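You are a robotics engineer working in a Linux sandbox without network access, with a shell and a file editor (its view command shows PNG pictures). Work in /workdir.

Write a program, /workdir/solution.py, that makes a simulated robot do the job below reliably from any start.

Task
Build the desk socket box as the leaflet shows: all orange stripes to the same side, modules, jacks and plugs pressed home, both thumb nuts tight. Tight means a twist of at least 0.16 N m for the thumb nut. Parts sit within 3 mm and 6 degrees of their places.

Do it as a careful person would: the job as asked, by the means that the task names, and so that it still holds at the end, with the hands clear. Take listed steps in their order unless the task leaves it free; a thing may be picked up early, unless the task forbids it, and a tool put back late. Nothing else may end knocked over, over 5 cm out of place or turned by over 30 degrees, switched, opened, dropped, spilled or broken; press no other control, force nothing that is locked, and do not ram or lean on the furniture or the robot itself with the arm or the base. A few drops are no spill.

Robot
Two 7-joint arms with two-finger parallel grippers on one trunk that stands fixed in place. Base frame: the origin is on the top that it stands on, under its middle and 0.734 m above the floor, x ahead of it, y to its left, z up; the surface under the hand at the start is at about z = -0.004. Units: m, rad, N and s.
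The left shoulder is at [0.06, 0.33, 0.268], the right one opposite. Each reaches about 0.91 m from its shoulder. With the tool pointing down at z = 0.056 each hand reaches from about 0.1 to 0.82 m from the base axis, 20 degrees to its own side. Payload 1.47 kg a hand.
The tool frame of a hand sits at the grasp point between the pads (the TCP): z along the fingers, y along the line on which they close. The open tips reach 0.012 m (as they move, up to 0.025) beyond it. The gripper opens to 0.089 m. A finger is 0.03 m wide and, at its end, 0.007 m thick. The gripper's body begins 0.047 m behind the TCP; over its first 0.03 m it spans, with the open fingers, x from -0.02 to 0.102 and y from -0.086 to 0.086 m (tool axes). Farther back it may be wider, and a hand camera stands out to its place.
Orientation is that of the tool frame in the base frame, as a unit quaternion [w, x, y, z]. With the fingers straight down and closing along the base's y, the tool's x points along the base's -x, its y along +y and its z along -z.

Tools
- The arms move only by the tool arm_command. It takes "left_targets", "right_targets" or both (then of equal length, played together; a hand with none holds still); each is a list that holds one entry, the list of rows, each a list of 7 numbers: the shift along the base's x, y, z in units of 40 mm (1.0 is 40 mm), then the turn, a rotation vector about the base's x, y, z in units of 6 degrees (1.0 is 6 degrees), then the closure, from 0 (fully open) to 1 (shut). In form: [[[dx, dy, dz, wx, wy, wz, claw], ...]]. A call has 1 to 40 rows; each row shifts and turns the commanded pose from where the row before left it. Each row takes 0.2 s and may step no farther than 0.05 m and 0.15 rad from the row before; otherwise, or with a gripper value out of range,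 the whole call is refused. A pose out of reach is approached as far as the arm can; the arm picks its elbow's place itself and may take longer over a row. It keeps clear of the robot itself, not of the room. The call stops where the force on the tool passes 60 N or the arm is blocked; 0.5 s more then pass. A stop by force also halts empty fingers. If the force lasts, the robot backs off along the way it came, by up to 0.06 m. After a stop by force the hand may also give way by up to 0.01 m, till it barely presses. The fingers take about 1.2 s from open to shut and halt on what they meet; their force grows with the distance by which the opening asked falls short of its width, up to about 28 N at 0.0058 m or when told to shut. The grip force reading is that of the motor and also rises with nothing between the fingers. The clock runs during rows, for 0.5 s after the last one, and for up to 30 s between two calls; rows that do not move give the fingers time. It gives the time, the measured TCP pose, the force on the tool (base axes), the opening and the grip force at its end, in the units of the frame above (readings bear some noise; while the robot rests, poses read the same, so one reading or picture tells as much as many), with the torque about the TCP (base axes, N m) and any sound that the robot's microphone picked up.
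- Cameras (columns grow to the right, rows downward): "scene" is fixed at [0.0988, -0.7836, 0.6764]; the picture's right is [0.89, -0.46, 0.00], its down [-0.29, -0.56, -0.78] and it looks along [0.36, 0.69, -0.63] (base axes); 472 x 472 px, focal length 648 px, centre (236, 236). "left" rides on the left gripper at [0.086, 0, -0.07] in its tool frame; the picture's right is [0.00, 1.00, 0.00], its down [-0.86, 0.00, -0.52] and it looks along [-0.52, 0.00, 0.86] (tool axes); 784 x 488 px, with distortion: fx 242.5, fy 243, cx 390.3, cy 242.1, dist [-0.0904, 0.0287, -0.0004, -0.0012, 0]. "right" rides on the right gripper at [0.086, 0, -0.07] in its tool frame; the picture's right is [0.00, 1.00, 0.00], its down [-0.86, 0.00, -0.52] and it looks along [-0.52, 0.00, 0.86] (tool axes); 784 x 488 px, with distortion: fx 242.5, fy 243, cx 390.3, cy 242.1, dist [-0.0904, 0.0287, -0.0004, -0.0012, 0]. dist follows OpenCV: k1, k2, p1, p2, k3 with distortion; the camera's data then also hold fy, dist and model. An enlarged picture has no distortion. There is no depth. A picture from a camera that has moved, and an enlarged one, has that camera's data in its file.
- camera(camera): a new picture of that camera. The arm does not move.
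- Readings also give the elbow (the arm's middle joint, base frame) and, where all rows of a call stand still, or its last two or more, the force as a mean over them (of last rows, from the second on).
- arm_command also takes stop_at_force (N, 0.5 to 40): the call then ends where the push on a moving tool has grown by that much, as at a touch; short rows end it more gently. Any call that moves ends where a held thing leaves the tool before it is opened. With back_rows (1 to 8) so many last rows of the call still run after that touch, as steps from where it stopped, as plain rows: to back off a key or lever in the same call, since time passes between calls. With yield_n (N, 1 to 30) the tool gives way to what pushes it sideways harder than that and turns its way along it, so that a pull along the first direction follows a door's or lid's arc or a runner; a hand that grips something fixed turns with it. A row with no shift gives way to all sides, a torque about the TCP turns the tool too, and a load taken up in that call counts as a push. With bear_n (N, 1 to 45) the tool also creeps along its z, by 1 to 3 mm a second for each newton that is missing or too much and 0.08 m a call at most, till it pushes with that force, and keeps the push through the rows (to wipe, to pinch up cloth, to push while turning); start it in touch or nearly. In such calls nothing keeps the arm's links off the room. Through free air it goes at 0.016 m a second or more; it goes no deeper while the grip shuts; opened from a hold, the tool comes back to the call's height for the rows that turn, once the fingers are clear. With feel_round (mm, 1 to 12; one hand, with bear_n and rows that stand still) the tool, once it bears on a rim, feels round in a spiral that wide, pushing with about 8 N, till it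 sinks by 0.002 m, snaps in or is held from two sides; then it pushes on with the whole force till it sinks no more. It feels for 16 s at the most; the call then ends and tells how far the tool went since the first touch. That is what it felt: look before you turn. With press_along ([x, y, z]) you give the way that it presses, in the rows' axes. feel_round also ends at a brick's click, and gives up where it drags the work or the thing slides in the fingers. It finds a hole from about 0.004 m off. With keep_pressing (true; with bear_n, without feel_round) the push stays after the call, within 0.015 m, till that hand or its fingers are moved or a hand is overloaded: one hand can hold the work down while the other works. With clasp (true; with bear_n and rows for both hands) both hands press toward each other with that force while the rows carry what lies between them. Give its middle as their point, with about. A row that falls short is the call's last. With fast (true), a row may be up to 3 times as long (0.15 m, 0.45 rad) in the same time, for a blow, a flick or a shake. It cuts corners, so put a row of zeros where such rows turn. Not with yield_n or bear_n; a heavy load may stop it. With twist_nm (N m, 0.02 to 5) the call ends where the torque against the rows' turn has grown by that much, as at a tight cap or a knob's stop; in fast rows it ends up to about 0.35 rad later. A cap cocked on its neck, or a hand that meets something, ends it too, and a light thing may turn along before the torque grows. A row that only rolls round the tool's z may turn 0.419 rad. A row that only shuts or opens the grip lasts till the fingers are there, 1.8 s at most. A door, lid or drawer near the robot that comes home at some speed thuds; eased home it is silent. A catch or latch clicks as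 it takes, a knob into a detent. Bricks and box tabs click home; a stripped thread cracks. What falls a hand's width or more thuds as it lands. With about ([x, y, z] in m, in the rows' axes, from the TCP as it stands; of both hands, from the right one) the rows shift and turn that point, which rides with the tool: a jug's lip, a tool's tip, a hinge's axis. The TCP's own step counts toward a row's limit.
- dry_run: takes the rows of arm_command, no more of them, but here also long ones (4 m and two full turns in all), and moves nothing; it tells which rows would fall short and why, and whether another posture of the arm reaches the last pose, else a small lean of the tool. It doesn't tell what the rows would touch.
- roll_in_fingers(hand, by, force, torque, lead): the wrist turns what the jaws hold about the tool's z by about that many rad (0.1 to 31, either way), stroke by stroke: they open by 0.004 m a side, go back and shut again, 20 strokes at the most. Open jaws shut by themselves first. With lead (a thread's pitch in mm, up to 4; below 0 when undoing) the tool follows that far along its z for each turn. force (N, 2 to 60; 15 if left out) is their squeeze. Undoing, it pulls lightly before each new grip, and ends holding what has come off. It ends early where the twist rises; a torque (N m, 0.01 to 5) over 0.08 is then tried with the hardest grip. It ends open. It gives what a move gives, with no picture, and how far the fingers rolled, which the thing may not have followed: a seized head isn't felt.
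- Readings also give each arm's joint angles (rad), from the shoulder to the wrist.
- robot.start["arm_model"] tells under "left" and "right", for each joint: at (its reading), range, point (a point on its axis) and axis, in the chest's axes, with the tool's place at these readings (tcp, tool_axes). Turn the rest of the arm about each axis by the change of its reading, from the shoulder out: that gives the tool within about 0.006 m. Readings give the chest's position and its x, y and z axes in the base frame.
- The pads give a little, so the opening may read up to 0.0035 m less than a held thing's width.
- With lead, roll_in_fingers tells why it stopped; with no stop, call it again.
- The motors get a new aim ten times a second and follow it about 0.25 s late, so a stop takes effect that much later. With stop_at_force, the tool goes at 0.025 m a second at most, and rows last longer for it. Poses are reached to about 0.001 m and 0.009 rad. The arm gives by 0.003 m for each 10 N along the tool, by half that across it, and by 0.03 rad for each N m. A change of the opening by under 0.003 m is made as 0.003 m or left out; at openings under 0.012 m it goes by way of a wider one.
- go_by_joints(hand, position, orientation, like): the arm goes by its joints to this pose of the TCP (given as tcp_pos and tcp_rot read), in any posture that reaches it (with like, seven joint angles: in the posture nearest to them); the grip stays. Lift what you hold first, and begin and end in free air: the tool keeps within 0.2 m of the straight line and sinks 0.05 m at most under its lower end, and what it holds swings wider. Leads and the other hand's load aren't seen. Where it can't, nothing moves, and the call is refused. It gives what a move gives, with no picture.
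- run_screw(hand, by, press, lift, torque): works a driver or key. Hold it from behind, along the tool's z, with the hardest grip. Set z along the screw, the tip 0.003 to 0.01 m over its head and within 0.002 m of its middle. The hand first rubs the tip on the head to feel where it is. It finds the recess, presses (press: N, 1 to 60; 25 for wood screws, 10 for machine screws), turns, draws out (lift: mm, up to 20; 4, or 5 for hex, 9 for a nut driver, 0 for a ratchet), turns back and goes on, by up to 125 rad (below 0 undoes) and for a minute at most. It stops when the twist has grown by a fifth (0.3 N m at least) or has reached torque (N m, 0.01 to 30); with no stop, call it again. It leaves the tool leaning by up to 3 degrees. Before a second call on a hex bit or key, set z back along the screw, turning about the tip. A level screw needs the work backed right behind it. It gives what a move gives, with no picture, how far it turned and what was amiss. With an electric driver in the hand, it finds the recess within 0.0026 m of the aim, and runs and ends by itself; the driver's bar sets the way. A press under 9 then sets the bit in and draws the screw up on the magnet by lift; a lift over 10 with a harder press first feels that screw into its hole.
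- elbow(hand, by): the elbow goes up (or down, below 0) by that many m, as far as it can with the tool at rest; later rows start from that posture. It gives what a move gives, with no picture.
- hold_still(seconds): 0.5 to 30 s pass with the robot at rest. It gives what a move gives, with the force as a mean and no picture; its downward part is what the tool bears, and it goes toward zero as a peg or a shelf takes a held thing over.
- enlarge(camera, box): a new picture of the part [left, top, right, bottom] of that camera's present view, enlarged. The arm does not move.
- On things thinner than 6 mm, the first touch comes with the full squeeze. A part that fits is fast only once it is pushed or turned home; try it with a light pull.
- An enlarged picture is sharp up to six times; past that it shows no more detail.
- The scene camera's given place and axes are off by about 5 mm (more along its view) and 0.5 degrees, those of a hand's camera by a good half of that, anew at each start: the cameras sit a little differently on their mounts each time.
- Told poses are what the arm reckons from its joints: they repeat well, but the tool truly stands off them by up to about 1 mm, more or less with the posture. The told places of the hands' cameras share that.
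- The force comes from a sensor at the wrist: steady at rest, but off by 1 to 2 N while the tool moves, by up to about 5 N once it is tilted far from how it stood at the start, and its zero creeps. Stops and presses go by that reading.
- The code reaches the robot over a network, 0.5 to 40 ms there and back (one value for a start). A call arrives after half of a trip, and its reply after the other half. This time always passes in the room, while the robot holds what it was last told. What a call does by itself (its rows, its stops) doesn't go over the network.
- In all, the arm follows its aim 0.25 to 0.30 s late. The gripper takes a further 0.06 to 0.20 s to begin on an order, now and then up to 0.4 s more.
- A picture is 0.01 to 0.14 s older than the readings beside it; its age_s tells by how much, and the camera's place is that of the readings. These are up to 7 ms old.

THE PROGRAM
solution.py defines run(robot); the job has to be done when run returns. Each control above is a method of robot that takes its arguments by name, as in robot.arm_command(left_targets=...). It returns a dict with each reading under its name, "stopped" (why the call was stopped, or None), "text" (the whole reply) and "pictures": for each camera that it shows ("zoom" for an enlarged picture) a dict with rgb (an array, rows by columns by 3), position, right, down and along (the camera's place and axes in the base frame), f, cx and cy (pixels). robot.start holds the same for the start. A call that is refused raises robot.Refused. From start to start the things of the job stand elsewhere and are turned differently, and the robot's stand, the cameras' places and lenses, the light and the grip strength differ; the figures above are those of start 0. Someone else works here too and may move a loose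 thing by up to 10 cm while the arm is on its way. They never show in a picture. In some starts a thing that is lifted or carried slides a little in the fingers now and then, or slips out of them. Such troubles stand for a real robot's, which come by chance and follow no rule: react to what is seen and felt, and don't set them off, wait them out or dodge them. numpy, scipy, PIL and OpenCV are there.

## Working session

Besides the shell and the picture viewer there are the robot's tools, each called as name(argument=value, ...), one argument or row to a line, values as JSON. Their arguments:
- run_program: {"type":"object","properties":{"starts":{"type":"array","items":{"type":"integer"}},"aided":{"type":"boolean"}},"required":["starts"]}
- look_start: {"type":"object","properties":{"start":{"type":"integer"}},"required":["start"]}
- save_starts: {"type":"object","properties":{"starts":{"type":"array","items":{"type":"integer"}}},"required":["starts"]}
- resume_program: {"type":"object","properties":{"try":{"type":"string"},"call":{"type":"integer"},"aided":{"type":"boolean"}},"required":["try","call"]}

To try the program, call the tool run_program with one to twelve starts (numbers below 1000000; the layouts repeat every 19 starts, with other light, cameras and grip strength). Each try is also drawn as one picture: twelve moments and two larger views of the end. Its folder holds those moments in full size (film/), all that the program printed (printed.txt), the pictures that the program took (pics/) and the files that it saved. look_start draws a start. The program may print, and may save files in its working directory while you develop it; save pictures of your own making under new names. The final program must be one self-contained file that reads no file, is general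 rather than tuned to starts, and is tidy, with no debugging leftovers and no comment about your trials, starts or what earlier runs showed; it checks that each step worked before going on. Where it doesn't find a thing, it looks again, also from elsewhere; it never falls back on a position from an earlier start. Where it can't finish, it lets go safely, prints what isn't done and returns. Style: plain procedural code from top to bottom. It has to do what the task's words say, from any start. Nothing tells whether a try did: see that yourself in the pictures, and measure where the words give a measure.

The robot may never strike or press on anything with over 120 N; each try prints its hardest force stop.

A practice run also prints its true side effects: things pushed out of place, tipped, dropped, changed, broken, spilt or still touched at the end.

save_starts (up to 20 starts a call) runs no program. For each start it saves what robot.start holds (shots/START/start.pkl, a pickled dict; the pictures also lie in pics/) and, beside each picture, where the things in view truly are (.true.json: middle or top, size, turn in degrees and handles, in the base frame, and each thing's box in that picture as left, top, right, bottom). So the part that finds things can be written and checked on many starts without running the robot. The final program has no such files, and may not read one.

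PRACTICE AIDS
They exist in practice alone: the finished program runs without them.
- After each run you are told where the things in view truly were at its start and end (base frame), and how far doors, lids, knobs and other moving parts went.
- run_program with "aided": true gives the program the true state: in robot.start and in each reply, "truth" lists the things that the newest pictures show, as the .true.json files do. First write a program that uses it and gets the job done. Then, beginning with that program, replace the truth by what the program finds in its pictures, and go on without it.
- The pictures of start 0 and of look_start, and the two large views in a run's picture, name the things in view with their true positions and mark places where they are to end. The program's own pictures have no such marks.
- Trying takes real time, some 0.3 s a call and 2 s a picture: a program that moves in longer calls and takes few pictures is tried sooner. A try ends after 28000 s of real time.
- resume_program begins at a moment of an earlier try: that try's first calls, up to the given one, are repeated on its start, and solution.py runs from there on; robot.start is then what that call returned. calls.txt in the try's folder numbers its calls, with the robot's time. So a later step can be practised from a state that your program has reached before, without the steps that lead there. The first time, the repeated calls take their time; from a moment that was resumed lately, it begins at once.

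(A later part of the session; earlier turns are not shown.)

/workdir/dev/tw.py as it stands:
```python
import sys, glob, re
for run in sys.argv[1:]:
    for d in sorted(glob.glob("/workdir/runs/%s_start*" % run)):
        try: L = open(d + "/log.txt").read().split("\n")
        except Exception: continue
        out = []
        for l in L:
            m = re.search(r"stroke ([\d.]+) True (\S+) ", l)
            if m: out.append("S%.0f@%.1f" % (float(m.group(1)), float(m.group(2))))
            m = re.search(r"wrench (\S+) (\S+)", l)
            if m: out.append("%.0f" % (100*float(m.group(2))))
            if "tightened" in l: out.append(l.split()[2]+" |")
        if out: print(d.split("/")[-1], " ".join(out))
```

```bash
cd /workdir; cp -r src src_043; python3 dev/ps.py 043; python3 dev/tw.py 043; dev/B 043
```

```text
switch 12 no snap 0 no push 0 proud [0.6 0.7 0.9 1.1 1.3] maxF [17. 17. 20. 39. 41.]
    043_start87 switch module [10. 18.] [2.5 1.3] 1
    043_start91 switch module [ 6. 11. 17.] [2.1 1.1] 1
    043_start86 switch module [10. 18.] [2.  1.1] 1
    043_start83 switch module [ 9. 17. 26.] [2.4 1.1] 2
socket 24 no snap 0 no push 0 proud [0.1 0.2 0.5 1.1 2.7] maxF [14. 15. 23. 42. 46.]
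    043_start87 red socket module [ 7. 13. 17.  9. 12. 18. 24. 28.  8. 14. 17. 25. 28. 36. 40. 46.] [3.9 2.8 2.6 2.7] 2
    043_start86 red socket module [ 8. 20.] [2.4 1.2] 0
    043_start88 red socket module [10. 17.] [1.5 1.1] 0
    043_start87 white socket module [10. 19.] [2.1 1. ] 1
charging 12 no snap 0 no push 0 proud [0.2 0.2 0.4 0.6 1.3] maxF [15. 16. 19. 38. 39.]
    043_start86 charging module [ 8. 20.] [2.1 1.3] 0
    043_start84 charging module [ 6. 14. 18.] [1.8 0.6] 1
    043_start88 charging module [ 7. 18.] [2.  0.5] 0
    043_start85 charging module [ 8. 16. 21. 27. 34. 38.] [1.7 0.5] 5
data 11 no snap 0 no push 0 proud [-0.1  0.2  0.3  2.   2.4] maxF [14. 15. 20. 41. 43.]
    043_start92 data module [ 6. 14. 19. 24. 29.  7. 14. 19. 24. 32.] [3.4 2.2 2.4] 4
    043_start87 data module [ 7. 13. 20.  7. 15. 22. 26. 35.] [3.  2.1 2. ] 2
    043_start93 data module [ 9. 15.] [1.9 0.8] 1
    043_start85 data module [10. 18. 28. 36. 43.] [2.  0.7] 4
phone 12 no snap 0 no push 0 proud [0.1 0.3 0.6 0.8 1. ] maxF [14. 17. 30. 44. 45.]
    043_start93 phone module [ 8. 14. 24. 28.] [2.2 1. ] 3
    043_start87 phone module [ 8. 17.] [1.8 0.8] 1
    043_start91 phone module [ 9. 14.] [1.9 0.8] 1
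    043_start94 phone module [ 9. 19. 28. 35. 43.] [1.7 0.7] 4
jack 44 no snap 0 no push 11 proud [-0.3 -0.   0.5  0.8  1. ] maxF [14. 16. 22. 29. 34.]
    043_start85 red jack [ 7.  7. 17.] [6.1 1. ] 1
    043_start88 purple jack [ 9. 16. 22. 31.  2.] [7. 1.] 4
    043_start93 red jack [ 7. 12. 11. 20.] [7. 1.] 2
    043_start86 red jack [ 9. 15. 23. 28. 29.] [6.6 0.9] 4
charger 11 no snap 0 no push 0 proud [-0.4 -0.3  0.4  0.9  1.8] maxF [16. 18. 20. 32. 32.]
    043_start93 charger [ 5. 10. 16. 12. 18. 23. 29.  2.  7. 15. 19. 27. 32.] [17.2  2.1  1.8] 7
    043_start88 charger [ 7.  8. 14. 20. 18.] [11.3  0.9] 4
    043_start82 charger [ 6.  6. 16.] [5.7 0.8] 1
    043_start92 charger [ 6. 12. 18. 23. 30. 31.] [8.1 0.4] 5
adaptor 11 no snap 0 no push 0 proud [0.4 0.4 0.8 1.1 1.4] maxF [15. 16. 22. 32. 34.]
    043_start93 adaptor [ 6. 11. 12. 19.] [7.3 1.4] 2
    043_start88 adaptor [ 6. 11. 17. 18.] [8.3 1.1] 3
    043_start92 adaptor [ 7. 15. 21. 27. 34.  3.] [7.9 1. ] 5
    043_start86 adaptor [ 6. 10. 18. 25. 32. 30.] [10.4  0.8] 5
light 11 no snap 0 no push 0 proud [-1.  -0.1  0.7  1.   1.4] maxF [14. 16. 20. 21. 25.]
    043_start86 stick light [ 9.  9. 17.  8. 16.] [1.5 1.4] 1
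    043_start94 stick light [ 8. 16.] [1.] 0
    043_start88 stick light [10. 11. 18.] [1.] 2
    043_start93 stick light [10. 17. 24. 25.  6. 12. 18.] [1.7 1. ] 3
slams
    043_start82 adaptor [ 9. 16. 22. 28.  1.] [-0.1 -0.5 -1.4 -1.9 -5.8] [6.6 0.8]
    043_start88 purple jack [ 9. 16. 22. 31.  2.] [-0.3 -1.1 -1.9 -2.6 -6. ] [7. 1.]
    043_start88 red jack [ 6. 13. 19. 24.  1.] [-0.1 -0.5 -1.1 -1.5 -5.9] [6.6 0.6]
    043_start92 purple jack [ 8.  6. 14. 22. 27.  3.] [ -1.2  -5.5  -6.6  -7.4  -7.8 -11.4] [12.   0.6]
    043_start92 adaptor [ 7. 15. 21. 27. 34.  3.] [-0.6 -1.2 -1.9 -2.5 -3.  -6.9] [7.9 1. ]
    043_start93 charger [ 5. 10. 16. 12. 18. 23. 29.  2.  7. 15. 19. 27. 32.] [ -1.   -1.7  -2.8  -9.2  -9.9 -10.4 -11.2 -15.3   0.   -0.1  -0.2  -0.2
  -0.5] [17.2  2.1  1.8]
043_start82 S180@0.3 24 27 True | S52@0.2 21 32 True |
043_start83 S150@1.2 1 2 2 3 4 6 11 11 13 17 16 15 13 3 3 6 7 8 12 9 12 11 14 5 13 17 26 14 21 4 True | S8@-0.3 23 18 33 True |
043_start84 S142@0.4 -0 2 2 1 1 2 3 1 6 9 17 21 25 35 True | S30@0.1 20 15 19 13 24 25 33 True |
043_start85 S188@-0.2 -7 9 20 24 28 True | S60@0.3 2 -2 -2 13 22 27 True |
043_start86 S180@0.3 18 23 28 True | S15@0.1 -2 3 11 30 True |
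043_start87 S180@0.2 17 21 22 27 True | S52@0.2 9 10 9 24 29 True |
043_start88 S195@0.5 2 2 2 2 3 1 2 3 3 2 2 3 2 2 2 S172@-0.2 28 True | S52@0.4 24 29 True |
043_start91 S180@0.6 22 23 33 True | S52@-0.2 18 14 15 21 26 True |
043_start92 S232@0.6 8 7 8 18 33 True | S52@0.0 8 2 8 16 30 True |
043_start93 S195@0.4 2 7 2 -5 10 16 21 26 36 True | S52@0.2 -2 -1 15 26 True |
043_start94 S180@0.3 20 26 True | S60@0.4 21 27 True |
start82: 422 SLID:yellow jack; 692 SLID:red jack; 821 felt:end cap x2; 1433 SLID:stick light; 1461 END cpu 171
start83: 112 switch isn't where it was; 437 SLID:yellow jack; 466 felt:yellow jack; 504 SLID:green jack x2; 796 SLID:end cap; 855 end cap needs another grasp; 941 felt:end cap; 1754 END cpu 280
start84: 165 SLID:white socket; 438 SLID:yellow jack; 453 felt:yellow jack; 493 SLID:green jack x2; 637 felt:purple jack; 661 SLID:red jack; 726 end cap slipped out of fingers; 760 can't find end cap; 886 felt:end cap; 1070 right arm didn't arrive: None x2; 1454 SLID:charger; 1593 felt:stick light; 1614 END cpu 249
start85: 297 can't find switch; 412 felt:switch; 827 SLID:green jack; 1141 felt:end cap x2; 1888 felt:stick light; 1909 END cpu 331
start86: 153 felt:switch; 200 felt:white socket; 288 felt:charging; 460 SLID:yellow jack; 532 SLID:green jack; 589 felt:green jack; 871 felt:end cap x2; 1141 SLID:thumb nut x2; 1562 adaptor isn't what it seemed; 1664 felt:stick light; 1689 END cpu 179
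start87: 164 SLID:white socket; 282 SLID:charging; 512 yellow jack slipped out of fingers; 531 SLID:yellow jack; 547 felt:yellow jack; 585 SLID:green jack x2; 594 green jack slipped out of fingers; 617 green jack needs another grasp; 645 felt:green jack; 746 SLID:red jack x2; 794 felt:red jack; 864 felt:end cap; 893 SLID:end cap; 1375 charger slipped out of fingers; 1461 SLID:adaptor; 1506 SLID:stick light x2; 1530 felt:stick light; 1550 END cpu 164
start88: 203 SLID:red socket; 280 SLID:charging; 449 SLID:yellow jack; 466 felt:yellow jack; 592 purple jack isn't where it was; 614 SLID:purple jack; 636 felt:purple jack; 675 SLID:red jack; 723 felt:red jack; 790 felt:end cap x2; 1448 found no way to carry adaptor; 1550 SLID:stick light; 1568 felt:stick light; 1592 END cpu 232
start89: 183 white socket slipped out of fingers; 338 felt:charging; 378 data slipped out of fingers; 497 data isn't what it seemed x2; 647 data isn't where it was; 673 SLID:phone; 744 can't find data; 788 data isn't where it was; 856 found no way to carry data; 878 data isn't what it seemed; 966 SLID:data; 976 found no way to carry data; 998 data isn't where it was; 1149 can't find data; 1161 END cpu 434
start91: 92 switch isn't where it was; 413 SLID:yellow jack; 454 felt:yellow jack; 478 SLID:green jack x2; 515 felt:green jack; 684 felt:red jack; 736 end cap needs another grasp; 753 end cap slipped out of fingers; 797 felt:end cap; 1010 heard: thud ; 1010 thumb nut slipped out of fingers; 1062 SLID:thumb nut x3; 1339 SLID:charger; 1432 SLID:adaptor; 1473 SLID:stick light; 1504 END cpu 202
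start92: 121 felt:switch; 413 SLID:yellow jack; 752 felt:red jack; 805 felt:end cap x2; 945 nut isn't on its stud; 996 SLID:thumb nut x3; 1017 thumb nut didn't go in; 1179 SLID:thumb nut x3; 1605 SLID:adaptor; 1647 SLID:stick light; 1672 felt:stick light; 1692 END cpu 251
start93: 183 felt:switch; 209 white socket isn't where it was; 479 SLID:yellow jack x2; 551 SLID:green jack; 593 felt:green jack; 669 felt:purple jack; 841 felt:end cap x2; 1431 felt:charger x2; 1546 SLID:stick light; 1563 felt:stick light; 1594 END cpu 182
start94: 128 SLID:switch; 163 white socket isn't where it was; 185 SLID:white socket; 334 SLID:data; 438 heard: thud ; 438 yellow jack slipped out of fingers; 466 SLID:yellow jack x2; 654 SLID:purple jack; 729 felt:purple jack; 856 SLID:end cap x2; 912 felt:end cap; 1526 SLID:adaptor; 1579 SLID:stick light; 1605 felt:stick light; 1624 END cpu 221
```

View /workdir/runs/043_start89/film.png

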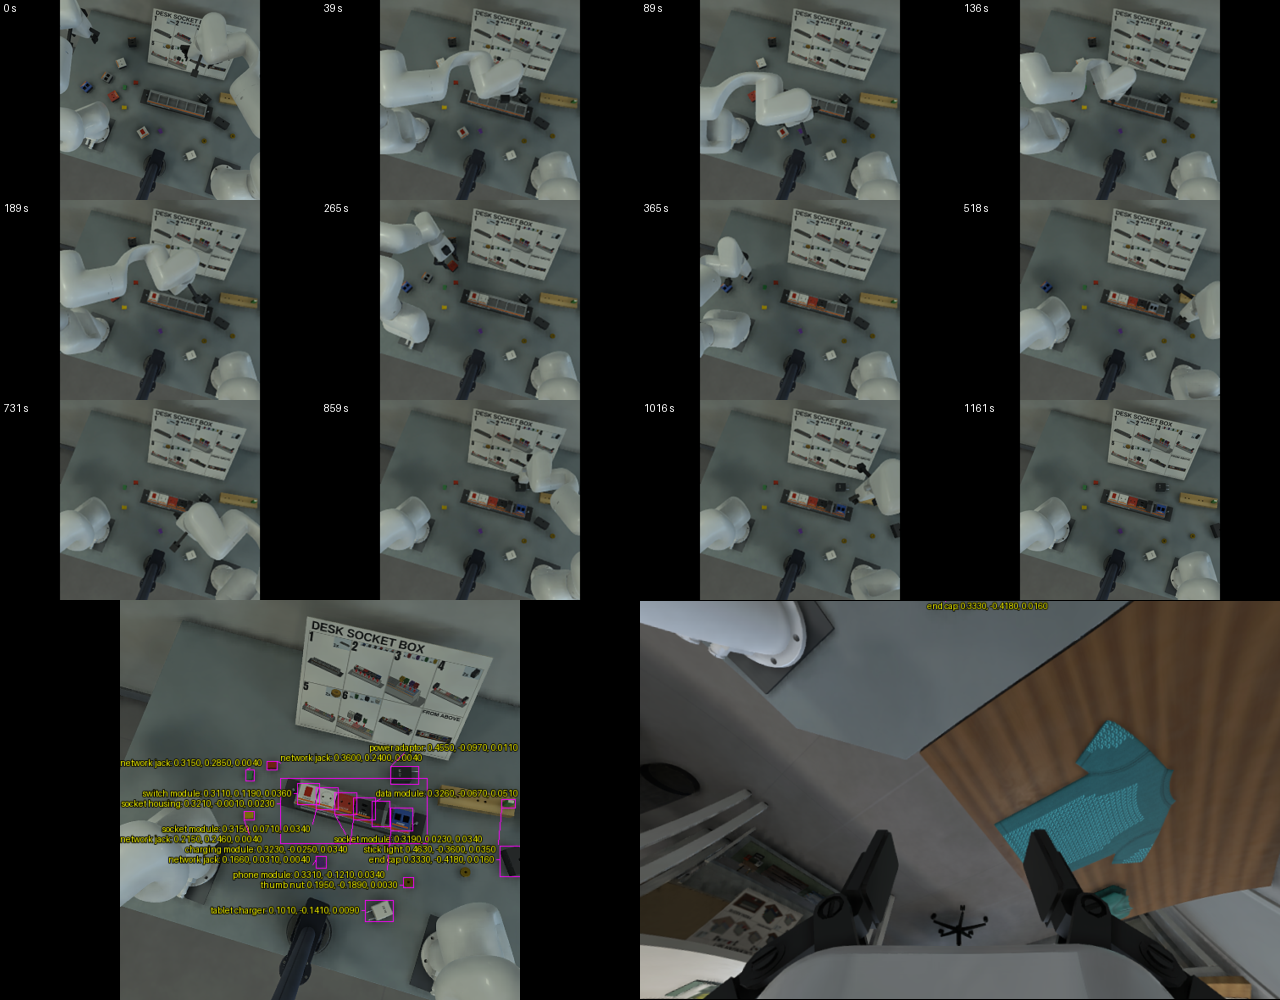

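```bash
cd /workdir; dev/T 043_start89 360 760 170 | grep -v "on top" | head -90
```

```text
360.4 ===== data module
360.4 plan data module 1.12 direct 1.12 here 0.30 there 0.22
366.4 inspect data module -> data module 0.94 0.94 0.94 [-0.12 0.02 0.06] [-0.01 0.14 0.00] {p49,50}
371.9 gripped data module 44.9 of 45.0 off [0.31 0.25 0.40] [0.12 0.14 0.30] [0.4 -0.2 -0.1] 26.7
373.2 load data module 0.95 [0.27 -0.00 0.25] [0.00 -0.07 -0.00] or 0.96 [0.28 -0.00 0.26] -0.08 {p51}
378.7 >> stopped: the held thing left the tool
378.7 SETBACK the data module slipped out of the fingers
383.7 housing [320.88 -1.47 -3.21] [0.00 -0.04 -85.43] 0.83 {p52}
388.8 housing [320.93 -1.79 -3.24] [0.02 -0.08 -85.43] 0.83 {p53}
388.8 in seat data module 0.07
388.8 search ['data module'] [0.321 -0.075 0.012]
400.1 in seat data module 0.04 {p54}
400.1 search ['data module'] [0.35 -0.465 0.012]
409.4 in seat data module 0.0 {p55}
409.4 search ['data module'] [0.203 0.195 0.012]
421.6 in seat data module 0.0 {p56}
421.6 search ['data module'] [0.41 0.465 0.012]
425.7 in seat data module 0.0 {p57}
425.7 search ['data module'] [0.469 -0.195 0.012]
439.5 in seat data module 0.14 {p58}
439.5 search ['data module'] [0.262 -0.675 0.012]
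449.5 in seat data module 0.0 {p59}
449.5 search ['data module'] [0.587 0.345 0.012]
457.3 in seat data module 0.0 {p60}
457.3 search ['data module'] [0.173 0.615 0.012]
464.3 in seat data module 0.0 {p61}
464.3 search ['data module'] [0.114 -0.045 0.012]
474.9 in seat data module 0.0 {p62}
474.9 search ['data module'] [0.617 -0.435 0.012]
480.3 in seat data module 0.0 {p63}
480.3 FOUND [('housing', 1.0), ('leaflet', 0.0), ('stand', 0.89), ('switch module', 0.5), ('white socket module', 0.5), ('red socket module', 0.5), ('charging module', 0.
485.4 ===== data module
485.4 search ['data module'] [0.321 -0.075 0.012]
487.5 in seat data module 0.16 {p64}
487.5 plan data module 7.97 direct 12.73 here 2.89 there 0.22
497.8 inspect data module -> charging module 0.32 0.32 0.32 [-7.91 -0.99 0.79] [0.21 7.94 81.80] {p65,66}
497.8 SETBACK the data module isn't what it seemed
504.2 housing [320.18 -0.95 -3.57] [-0.03 -0.01 -85.42] 0.79 {p67}
510.4 housing [320.34 -1.34 -4.02] [-0.13 -0.11 -85.38] 0.85 {p68}
510.4 in seat data module 0.11
510.4 search ['data module'] [0.291 -0.195 0.011]
518.4 in seat data module 0.05 {p69}
518.4 search ['data module'] [0.321 0.225 0.011]
531.9 in seat data module 0.08 {p70}
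531.9 search ['data module'] [0.262 -0.525 0.011]
543.8 in seat data module 0.0 {p71}
543.8 search ['data module'] [0.38 -0.135 0.011]
551.3 in seat data module 0.06 {p72}
551.3 search ['data module'] [0.557 0.375 0.011]
563.4 in seat data module 0.0 {p73}
563.4 search ['data module'] [0.114 0.135 0.011]
569.9 in seat data module 0.0 {p74}
569.9 search ['data module'] [0.38 0.645 0.011]
575.5 in seat data module 0.0 {p75}
575.5 search ['data module'] [0.617 -0.435 0.011]
583.3 in seat data module 0.0 {p76}
583.3 search ['data module'] [0.084 0.525 0.011]
596.3 in seat data module 0.0 {p77}
596.3 search ['data module'] [0.587 -0.675 0.011]
603.0 in seat data module 0.0 {p78}
603.0 FOUND [('housing', 1.0), ('leaflet', 0.0), ('stand', 0.89), ('switch module', 0.5), ('white socket module', 0.5), ('red socket module', 0.5), ('charging module', 0.
606.2 ===== data module
606.2 search ['data module'] [0.291 -0.195 0.011]
609.5 in seat data module 0.37 {p79}
609.5 plan data module 0.44 direct 0.44 here 0.22 there 0.22
622.6 inspect data module -> data module 0.32 0.32 0.32 [3.74 -0.58 -1.31] [0.24 0.33 8.99] {p80,81}
622.6 SETBACK the data module isn't what it seemed
628.3 housing [320.82 -1.44 -3.36] [-0.02 -0.00 -85.31] 0.85 {p82}
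632.5 housing [320.69 -1.72 -3.20] [-0.06 -0.02 -85.41] 0.85 {p83}
632.5 in seat data module 0.05
632.5 search ['data module'] [0.321 -0.105 0.012]
641.4 in seat data module 0.15 {p84}
641.4 FOUND [('housing', 1.0), ('leaflet', 0.0), ('stand', 0.89), ('switch module', 0.5), ('white socket module', 0.5), ('red socket module', 0.5), ('charging module', 0.
644.5 ===== phone module
644.5 plan data module 0.44 direct 0.44 here 0.22 there 0.22
647.2 SETBACK the data module isn't where it was {p85}
652.1 ===== phone module
652.1 plan phone module 1.73 direct 1.73 here 0.39 there 0.22
655.7 in seat data module 0.0 {p86}
655.7 inspect phone module -> phone module 0.94 0.94 0.94 [-0.00 0.10 0.32] [-0.07 -0.18 -0.03] {p87}
664.7 gripped phone module 44.9 of 45.0 off [0.97 0.06 -0.29] [0.15 -0.24 -0.08] [0.5 -0.1 -0.1] 27.2
666.0 load phone module 0.93 [0.13 0.03 -0.00] [-0.19 -0.07 0.06] or 0.93 [0.15 0.03 -0.00] -0.41 {p88}
673.6 load phone module 0.34 [0.58 0.00 0.60] [0.06 -0.38 -0.01] or 0.86 [0.08 0.01 2.01] 0.57 {p89}
673.6 SLID
673.6 seat seen 0.87 [-0.05 0.13 -0.22] -0.02 {p90}
676.1 lined up [-0.10 -0.20 27.19] [0.31 -0.36 0.25] lean 9.66
679.6 inserted [-0.23 0.53 6.06] [0.2 -0.3 0.3]
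686.6 >> stopped in row 12 TOUCH
686.6 press touch [1.29 1.15 1.88] [-0.8 0.7 0.9]
687.9 pressed [0. -0.1 -0.1] [0. 0.7 6.6] 0.0 [0. 0. 0.] 0.0
```

```bash
cd /workdir; cat src/60_find.py
```

```text
# ---------------------------------------------------------------- finding things in a picture

HUES = dict(red=(359, 17), orange=(21, 13), wood=(33, 12), yellow=(45, 14), brass=(42, 14), green=(115, 45), blue=(222, 24), purple=(272, 26))
WORK_AREA = np.array([(-0.04, -0.82), (0.76, 0.82)])
SURE = 0.5  # the least rating of a true sighting
RESTING = np.array([10 * MM, 10 * MM, 0.7 * MM, 0.7 * DEG, 0.7 * DEG, 20 * DEG])  # how free a pose on the desk is


def ramp(value, zero, one):
    return np.clip((value - zero) / (one - zero), 0, 1)


def screen_off(cell, view, *ignore):
    """Tells the view what may hide things in it."""
    arm = view["arm"]
    screens = [(view["tool"], box) for box in hand_screens(view["width"])]
    screens += [(t, box + np.array([[-1], [1]]) * 0.8 * margin * (margin > 0.02)) for t, box, margin in solids(cell, *ignore)]
    if arm.held and arm.held not in ignore:
        screens += [(view["tool"] @ arm.in_hand, box) for box in arm.held.shape["boxes"]]
    set_screens(view, screens)


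def open_desk(cell, view):
    """At a quarter of the picture's size: where it shows nothing that is known."""
    rows, columns = view["levels"][2].shape[:2]
    points = onto_level(view, 4.0 * np.stack(np.meshgrid(np.arange(columns), np.arange(rows)), -1).reshape(-1, 2), cell.desk)
    inside = ((points[:, :2] > WORK_AREA[0]) & (points[:, :2] < WORK_AREA[1])).all(1) & (room_at(points, backdrop(cell)) > 0)
    return (inside & unscreened(view, points, 2 * MM)).reshape(rows, columns)


def judge_paints(cell, view, *ignore):
    """Adds to the view, for each paint, how much each pixel looks like it, and what but the ignored may hide things."""
    screen_off(cell, view)
    small = view["levels"][2]
    plain = open_desk(cell, view) & (small.min(2) > 0.8 * small.max(2))
    hue, tint, light = cv2.split(cv2.cvtColor(view["levels"][0] / 255, cv2.COLOR_RGB2HSV))
    light = light * 255 / np.median(small.max(2)[plain] if plain.sum() > 300 else small.max(2))
    like = {paint: np.exp(-(((hue - at + 180) % 360 - 180) / width) ** 4) * ramp(tint, 0.14, 0.28) for paint, (at, width) in HUES.items()}
    like["desk"] = like["steel"] = like["pin"] = dull = ramp(tint, 0.36, 0.2)
    like["hole"] = ramp(light, 0.85, 0.55)
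    like["black"] = like["hole"] * ramp(tint * light, 0.25, 0.15)
    like["white"] = dull * ramp(light, 0.95, 1.35)
    like["grey"] = dull * ramp(light, 0.35, 0.6) * ramp(light, 1.7, 1.35)
    like["print"] = ramp(cv2.dilate(cv2.morphologyEx(light, cv2.MORPH_BLACKHAT, np.ones((9, 9))) / (light + 0.5), np.ones((45, 45))), 0.06, 0.14)
    view["like"] = np.array([like[paint] for paint in PAINT], np.float32)
    screen_off(cell, view, *ignore)


def likeness(view, paints, pixels):
    column, row = (np.minimum(np.maximum(pixels[..., i] + 0.5, 0), view["size"][i] - 1).astype(int) for i in (0, 1))
    return view["like"][paints, row, column]


def facing(view, points, normals):
    """How much of each bit of surface the camera sees; faces in the light count most."""
    return np.maximum((unit(view["camera"][:3, 3] - points) * normals).sum(-1), 0) * (0.6 + 0.4 * normals[..., 2])


def in_sight(view, shape, t):
    """The share of a shape's near side that is in the picture and unhidden, and how well its paints agree there."""
    skin = shape["skin"]
    points = apply(t, skin["points"])
    weight = skin["areas"] * facing(view, points, skin["normals"] @ t[:3, :3].T)
    weight *= ~hidden(points, view["camera"][:3, 3], t, shape["boxes"], -0.4 * MM)
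    seen = weight * visible_points(view, shape, t, points)
    if not seen.any():
        return 0.0, 0.0
    area = np.bincount(skin["paints"], seen)
    agreed = np.bincount(skin["paints"], seen * likeness(view, skin["paints"], project(view, points)))
    return seen.sum() / weight.sum(), (agreed / np.sqrt(area + 1e-12)).sum() / np.sqrt(area).sum()


def rated_fit(view, shape, guess, span, trust=0.0):
    """A shape's fitted pose and its rating from 0 to 1, by its edges and, the less it is trusted to be there, its paints."""
    t, share = fit_pose(view, shape, guess, span, np.maximum(RESTING, span))
    sight, agreement = in_sight(view, shape, t)
    return share * (trust + (1 - trust) * agreement) * min(1, sight / 0.7), t


def patches_of(view, paint):
    """The outlines of the patches of a paint, by a loose and by a strict measure."""
    masks = [(view["like"][list(PAINT).index(paint)] > least).astype(np.uint8) for least in (0.45, 0.95)]
    return [contour for mask in masks
            for contour in cv2.findContours(cv2.morphologyEx(mask, cv2.MORPH_CLOSE, np.ones((5, 5))), cv2.RETR_EXTERNAL, cv2.CHAIN_APPROX_SIMPLE)[0]]


def long_guesses(view, paint, z, reach, side):
    """Poses of a long thing whose edge at y = side, from -reach to reach, borders a patch of this paint; with that patch."""
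    for contour in patches_of(view, paint):
        ring = onto_level(view, cv2.approxPolyDP(contour, 3, True)[:, 0].astype(float), z)
        for a, b in zip(ring, np.roll(ring, -1, 0)):
            if 0.08 < np.linalg.norm(b - a) < 2.2 * reach:
                along = unit(b - a)
                axes = np.column_stack([along, np.cross(Z, along), Z])
                on_line = (ring[np.abs((ring - a) @ axes[:, 1]) < 8 * MM] - a) @ along
                for end, s in ((a + on_line.min() * along, -1), (a + on_line.max() * along, 1)):
                    if unscreened(view, end + s * 0.015 * along[None])[0]:
                        yield pose(axes, end - axes @ (s * reach, side, 0)), contour


def covered(view, shape, t, contour):
    """The share of a patch of the picture that a shape would cover."""
    patch = cv2.drawContours(np.zeros(view["size"][::-1], np.uint8), [contour], 0, 1, -1)
    pixels = np.argwhere(patch)[::1 + int(patch.sum()) // 500, ::-1].astype(float)
    return hidden(onto_level(view, pixels, t[2, 3] - 0.01), view["camera"][:3, 3], t, shape["boxes"], 3 * MM).mean()


def find_long(cell, view, thing):
    """Looks for the housing, the stand or the leaflet, which faces the robot from behind the work."""
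    paint, height, reach, side, lean = dict(housing=("orange", DECK * MM, 0.145, -0.029, 0), stand=("wood", 0.027, 0.095, -0.025, 0),
                                            leaflet=("white", 0.002, 0.211, 0, LEAFLET_LEAN))[thing.name]
    screen_off(cell, view, thing)
    lift = 1 * MM if cell.housing.rating == 1 else 12 * MM
    span, sigma = (10 * MM, 10 * MM, lift, 0, 0, 2.5 * DEG), (0.02, 0.02, lift, 0.003, 0.003, 0.1)
    best, shape = (0.0, None), assembly(cell) if thing is cell.housing else thing.shape
    for guess, contour in long_guesses(view, paint, cell.desk + height, reach, side):
        guess = shifted(guess, -Z * height) @ pose(turn(-X * lean))
        if in_sight(view, shape, guess)[1] > 0.4 and (not lean or guess[1, 0] < -0.8 and guess[0, 3] > 0.38):
            t, share = fit_pose(view, shape, guess, span, sigma)
            sight, agreement = in_sight(view, shape, t)
            rating = share * agreement * min(1, sight / 0.4) * (agreement if lean else covered(view, shape, t, contour))
            best = max(best, (rating, t), key=lambda found: found[0])
    log("  long", thing.name, best[0])  # dev
    if best[0] > max(0.4, thing.rating):
        thing.rating, thing.pose = best


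def spots_of(cell, view, free, paint):
    """Places on the desk where the unexplained part of the picture shows a blob of this paint."""
    like = cv2.resize(view["like"][list(PAINT).index(paint)], free.shape[::-1], interpolation=cv2.INTER_AREA) * free
    middle = onto_level(view, view["size"][None] / 2, cell.desk)
    scale = view["f"] / 4 / apply(inverse(view["camera"]), middle)[0, 2]
    if paint in ("black", "white"):
        like -= cv2.morphologyEx(like, cv2.MORPH_OPEN, np.ones((2 * int(scale * 0.04) + 1,) * 2))
    blurred = cv2.GaussianBlur(like, (0, 0), scale * dict(black=7, white=7, orange=2).get(paint, 4) * MM)
    size = 2 * int(scale * 0.012) + 3
    rows, columns = np.nonzero((blurred == cv2.dilate(blurred, np.ones((size, size)))) & (blurred > 0.4))
    order = np.argsort(-blurred[rows, columns])[:12]
    return 4.0 * np.column_stack([columns, rows])[order]


def rough_poses(view, shape, rests, pixel, ground):
    """The few poses near a pixel, resting at the height of the ground, in which a shape's paints fit the picture best."""
    skin, found = shape["sketch"], []
    spins = np.array([pose(turn(Z * yaw)) for yaw in np.arange(0, 360, 15) * DEG])
    span = 0.55 * (shape["hi"] - shape["lo"]).max()
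    steps = grid((-span, -span, 0), (span, span, 0), span / 5.5)
    for rest in rests:
        height = apply(rest, shape["middle"])[2]
        spot = onto_level(view, pixel[None], ground + height)[0]
        poses = spins @ rest
        poses[:, :3, 3] = spot - poses[:, :3, :3] @ shape["middle"]
        points = spread_over(poses, skin["points"])
        weight = skin["areas"] * facing(view, points, np.einsum("nij,bj->nbi", poses[:, :3, :3], skin["normals"]))
        used = weight.any(0)
        moves = project(view, spot + steps) - project(view, spot)
        like = likeness(view, skin["paints"][used], project(view, points[:, used])[:, None] + moves[None, :, None])
        scores = np.einsum("nsb,nb->ns", like - 0.5, weight[:, used])
        best, step = scores.max(1), scores.argmax(1)
        peaks = (best >= np.roll(best, 1)) & (best > np.roll(best, -1)) | (best == best.max())
        found += [(best[n], shifted(poses[n], steps[step[n]])) for n in np.nonzero(peaks & (best > 0.15 * weight.sum(1)))[0]]
    found.sort(key=lambda guess: -guess[0])
    return [t for score, t in found if score > 0.8 * found[0][0]][:4]


def centre_of(thing):
    return apply(thing.pose, thing.shape["middle"])


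def settled(cell, shape, t):
    """Pose t, set squarely on the desk, or into the stand, if it is nearly so."""
    down = max((t[:3, :3] @ rest[2, :3] for rest in [pose(), *shape["rests"]]), key=lambda up: up[2])
    laid = nudged(t, np.r_[0, 0, 0, np.cross(down, Z)], apply(t, shape["middle"]))
    gap = bottom_of(shape, laid) - cell.desk - IN_STAND * (shape is SHAPES["stick light"] and t[2, 2] > 0.9)
    return shifted(laid, -Z * gap) if down[2] > np.cos(5 * DEG) and abs(gap) < 5 * MM else t


def odds(name, t):
    """How far a rating counts; less where the part wouldn't lie on its usual face."""
    return 1 if abs(t[2, :3] @ KINDS[name].lies) > 0.9 and t[2, 2] > -0.9 else 0.85


def spun(shape, t, quarters):
    """Pose t, turned by quarter turns about the shape's most upright axis."""
    axis = t[:3, np.argmax(np.abs(t[2, :3]))]
    return nudged(t, np.r_[0, 0, 0, axis * quarters * np.pi / 2], apply(t, shape["boxes"][0].mean(0)))


def best_tumbled(cell, view, name, t, trust=0.0):
    """The best rating and pose of a kind of part that lies about where pose t is, on any face and turned any way."""
    shape, (x, y) = SHAPES[name], t[:2, np.argmin(np.abs(t[2, :3]))]
    pixel = project(view, apply(t, shape["middle"][None]))
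    fits = []
    for yaw, rest in itertools.product(np.arctan2(y, x) + np.arange(0, 360, 30) * DEG, shape["rests"]):
        laid = pose(turn(Z * yaw), Z * cell.desk) @ rest
        middle = apply(laid, shape["middle"])
        guess = shifted(laid, onto_level(view, pixel, middle[2])[0] - middle)
        fits.append(rated_fit(view, shape, guess, (7 * MM, 7 * MM, 0, 0, 0, 15 * DEG), trust))
    return max(fits, key=lambda fit: fit[0])


def best_turned(view, names, t, trust=0.0):
    """The best rated of these kinds of part, at pose t or quarter turns from it: rating, name and pose."""
    best = 0.0, names[0], t
    for _ in range(2):
        start = best[2]
        for name, quarters in itertools.product(names, range(4)):
            rating, fitted = rated_fit(view, SHAPES[name], spun(SHAPES[name], start, quarters), (3 * MM, 3 * MM, 0, 0, 0, 4 * DEG), trust)
            if rating > best[0] * 1.03:
                best = rating, name, fitted
        if off_by(best[2], start) < 0.05:
            break
    return best


def sunk(shape, t, boxes):
    """The share of a shape's bulk that lies inside the boxes."""
    bulk = np.vstack([grid(*box, 1.5 * shape["spacing"]) for box in shape["boxes"]])
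    return (room_at(apply(t, bulk), boxes) < -2.5 * MM).mean()


def identify(cell, view, pixel, paint):
    """What lies on the desk at a pixel of this paint: rating, name and pose."""
    best, taken = (0.0, None, None), obstacles(cell)
    names = [name for name, kind in KINDS.items() if paint in kind.paints]
    for weight in (1, 0.85):
        for name in names:
            shape = SHAPES[name]
            for guess in rough_poses(view, shape, [t for t in shape["rests"] if odds(name, t) == weight], pixel, cell.desk):
                if sunk(shape, guess, taken) < 0.3:
                    rating, t = rated_fit(view, shape, guess, (5 * MM, 5 * MM, 0, 0, 0, 10 * DEG))
                    best = max(best, (rating * weight * (sunk(shape, t, taken) < 0.1), name, t), key=lambda guess: guess[0])
        if best[0] > SURE + 0.1:
            break
    for name in {part.name for part in cell.parts if part.pose is None and part.setbacks and part.name in names}:
        if 0 < best[0] < SURE + 0.1:
            rating, t = best_tumbled(cell, view, name, pose(place=apply(best[2], SHAPES[best[1]]["middle"]) - SHAPES[name]["middle"]))
            best = max(best, (rating * (sunk(SHAPES[name], t, taken) < 0.1), name, t), key=lambda guess: guess[0])
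    if best[0] > SURE - 0.15:
        rating, name, t = best_turned(view, best[1:2], best[2])
        best = max(best, (rating * odds(name, t), name, t), key=lambda guess: guess[0])
    return best


def lose(part):
    part.last_seen, part.pose, part.rating, part.seated = centre_of(part), None, 0.0, False


def find_in_seat(cell, view, part):
    """Looks whether a missing part is in the seat that it was last brought to."""
    home, span = cell.housing.pose @ part.seat, (2 * MM, 2 * MM, 2 * MM, 0, 0, 3 * DEG)
    screen_off(cell, view)
    rating = max(rated_fit(view, part.shape, shifted(home, Z * height), span)[0] for height in np.arange(0, part.kind.guided, 3 * MM))
    log("  in seat", part.name, rating)  # dev
    if rating > SURE:
        part.pose, part.rating, part.seated = home, rating, True


def find_on_top(cell, view, part):
    """Looks whether a missing part lies on the housing, on a cap or on a module."""
    paint, eye, taken = part.kind.paints[0], view["camera"][:3, 3], solids(cell)
    built = [(cell.housing.pose, box, 0) for box in assembly(cell)["boxes"]]
    screen_off(cell, view)
    for pixel, ground in itertools.product(spots_of(cell, view, ~open_desk(cell, view), paint), cell.desk + np.array([DECK, DECK + 8]) * MM):
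        point = onto_level(view, pixel[None], ground)
        known = any(hidden(2 * point - eye, eye, other.pose, other.shape["boxes"], 0)[0] for other in seated_parts(cell) if other.kind.paints[0] == paint)
        if not known and room_at(point, built)[0] < 0.01:
            for guess in rough_poses(view, part.shape, part.shape["rests"], pixel, ground):
                rating, t = rated_fit(view, part.shape, guess, (5 * MM, 5 * MM, 0, 0, 0, 10 * DEG))
                borne = room_at(apply(t, part.shape["middle"][None]) * (1, 1, 0) + Z * ground, built)[0] < 3 * MM
                log("  on top", part.name, ground, rating, borne)  # dev
                if rating > max(SURE, part.rating) and borne and sunk(part.shape, t, taken) < 0.05:
                    part.pose, part.rating = t, rating


def find_parts(cell, view):
    """Checks the loose parts that should be in the view, and puts a name to whatever else lies there."""
    for part in cell.parts:
        if part.pose is None and part.seat is not None and part is not view["arm"].held:
            find_in_seat(cell, view, part)
        if part.pose is None and part.setbacks and part is not view["arm"].held:
            find_on_top(cell, view, part)
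    loose, seen = [part for part in cell.parts if not part.seated and part is not view["arm"].held], []
    doubtful = []
    for part in loose:
        guesses = [settled(cell, part.shape, part.pose)] if part.pose is not None else []
        if part.name == "stick light" and not guesses and cell.stand.pose is not None:
            guesses = [cell.stand.pose @ pose(place=(x, 0, cell.desk + IN_STAND - cell.stand.pose[2, 3])) for x in (-0.07, 0.07)]
        for guess in guesses:
            screen_off(cell, view, part)
            if in_sight(view, part.shape, guess)[0] > 0.7:
                rating, t = rated_fit(view, part.shape, guess, (5 * MM, 5 * MM, 0, 0, 0, 8 * DEG), 0.4 * (len(guesses) == 1))
                log("  check", part.name, rating)  # dev
                if rating > SURE:
                    part.pose, part.rating = t, rating
                    seen.append(part)
                elif len(guesses) == 1:
                    doubtful += [(part, guess)] * bool(rating > 0.6 * SURE)
                    lose(part)
    for paint in ("blue", "white", "red", "green", "purple", "yellow", "orange", "black"):
        screen_off(cell, view)
        for pixel in spots_of(cell, view, open_desk(cell, view), paint):
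            screen_off(cell, view)
            waiting = [part for part in loose if paint in KINDS[part.name].paints and part not in seen]
            if waiting and unscreened(view, onto_level(view, pixel[None], cell.desk + 3 * MM))[0]:
                rating, name, t = identify(cell, view, pixel, paint)
                log("  blob", paint, pixel, name, rating)  # dev
                part = min((part for part in waiting if part.name == name), key=lambda part: part.rating, default=None)
                if part and rating > np.clip(part.rating, SURE, 0.7):
                    part.pose, part.rating = t, rating
                    seen.append(part)
    for part, guess in doubtful:
        if part.pose is None and sunk(part.shape, guess, solids(cell, cell.stand)) < 0.1:
            part.pose = guess


def take_in(cell, view):
    """Learns what it can from a picture of the desk."""
    judge_paints(cell, view)
    if any(part.name == "stick light" and part.pose is None and part is not view["arm"].held for part in cell.parts):
        cell.stand.rating = min(cell.stand.rating, SURE)
    for thing in (cell.housing, cell.stand):
        if thing.rating < 0.6:
            find_long(cell, view, thing)
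            if thing is cell.housing and thing.pose is not None:
                cell.desk = thing.pose[2, 3]
    if cell.housing.rating == 1:
        find_parts(cell, view)


def find_leaflet(cell):
    """Looks ahead from well back, where the leaflet can't be in the way, till two pictures agree on its place."""
    leaflet, found = new_thing("leaflet", 0), []
    for y in (-0.05, 0.1, -0.2, 0.2, -0.3, 0.0):
        arm = go_and_look(cell, np.array([0.52, found[-1][1, 3] if leaflet.rating else y, 0.05]), 0.48)
        view = view_of(cell, arm, corners((0.42, -0.6, 0), (0.6, 0.6, 0.1)))
        judge_paints(cell, view)
        leaflet.rating = 0.0
        find_long(cell, view, leaflet)
        take_in(cell, view)
        if leaflet.rating and any(off_by(t, leaflet.pose) < 0.02 for t in found):
            cell.leaflet.pose = leaflet.pose
            return
        found += [leaflet.pose] * bool(leaflet.rating)
    raise Setback("can't find the leaflet")


def search(cell, wanted, looks):
    """Looks over the desk, where they most likely are, till the wanted things are found."""
    spots = grid((0.04, -0.75, 0), (0.72, 0.75, 0), 0.03) + Z * (cell.desk + 0.015)
    usual = np.exp(-(((spots[:, :2] - (0.34, -0.05)) / (0.3, 0.55)) ** 2).sum(1))
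    apart = np.linalg.norm(spots[:, None] - spots, axis=2)
    unseen = np.ones(len(spots))
    for _ in range(looks):
        missing = [thing for thing in wanted if thing.pose is None]
        if not missing:
            return
        chance = usual + sum(20 * np.exp(-((spots - thing.last_seen) ** 2).sum(1) / 0.1 ** 2) for thing in missing if thing.last_seen is not None)
        chance *= room_at(spots, obstacles(cell, *cell.parts)) > 0.01
        best = np.argmax(np.exp(-(apart / 0.15) ** 4) @ (chance * unseen))
        unseen[apart[best] < 0.15] *= 0.5
        log("search", [thing.name for thing in missing], spots[best])  # dev
        try:
            arm = go_and_look(cell, spots[best], 0.36)
        except Setback:
            continue
        view = view_of(cell, arm, spots[apart[best] < 0.2])
        take_in(cell, view)
        screen_off(cell, view, *cell.parts)
        for step in corners((-0.02, -0.02, 0), (0.02, 0.02, 0))[::2]:
            unseen[unscreened(view, spots + step)] *= 0.55


def seated_parts(cell):
    return [part for part in cell.parts if part.seated]


def move_housing(cell, t):
    cell.housing.pose = level(t)
    for part in seated_parts(cell):
        part.pose = cell.housing.pose @ part.seat


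def assembly(cell, *ignore):
    """The shape of the housing with all that sits in it."""
    shapes = [(cell.housing.shape, np.eye(4))] + [(part.shape, part.seat) for part in seated_parts(cell) if part not in ignore]
    tables = [dict(shape["edges"], **{end: apply(t, shape["edges"][end]) for end in ("a", "b")},
                   **{side: shape["edges"][side] @ t[:3, :3].T for side in ("n1", "n2")}) for shape, t in shapes]
    boxes = np.vstack([np.sort(apply(t, shape["boxes"]), 1) for shape, t in shapes])
    return dict(cell.housing.shape, boxes=boxes, spacing=5 * MM, edges={key: np.concatenate([table[key] for table in tables]) for key in tables[0]})


def measure_housing(cell):
    """Fixes the housing's pose, and with it the desk's height, once two pictures of all of it agree."""
    housing, before = cell.housing, None
    span, sigma = (8 * MM, 8 * MM, 3 * MM, 0, 0, 2 * DEG), (0.02, 0.02, 0.01, 0.003, 0.003, 0.1)
    for _ in range(4):
        arm = go_and_look(cell, apply(housing.pose, Z * 0.04), 0.3)
        view = view_of(cell, arm, apply(housing.pose, hull_points(housing.shape) * (1.3, 1, 1)))
        screen_off(cell, view, housing)
        shape = assembly(cell)
        guesses = [housing.pose @ pose(turn(Z * yaw * DEG), X * 0.012 * i) for i in range(-10, 11) for yaw in (-6, 0, 6)]
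        t, share = max((fit_pose(view, shape, guess, span, sigma) for guess in guesses), key=lambda fit: fit[1])
        log("housing", t[:3, 3] / MM, turn_between(np.eye(4), t) / DEG, share)  # dev
        if share > 0.6 and before is not None and off_by(t, before) < 4 * MM:
            move_housing(cell, line(t, before, 3)[1])
            cell.desk, housing.rating = housing.pose[2, 3], 1.0
            return take_in(cell, view)
        if share > 0.5:
            before = t
            move_housing(cell, t)
    lose(housing)
    raise Setback("the housing isn't where it seemed to be")
```

```bash
cd /workdir; dev/V 043_start89 2 1 52 54 80 90
```

```text
(no output)
```

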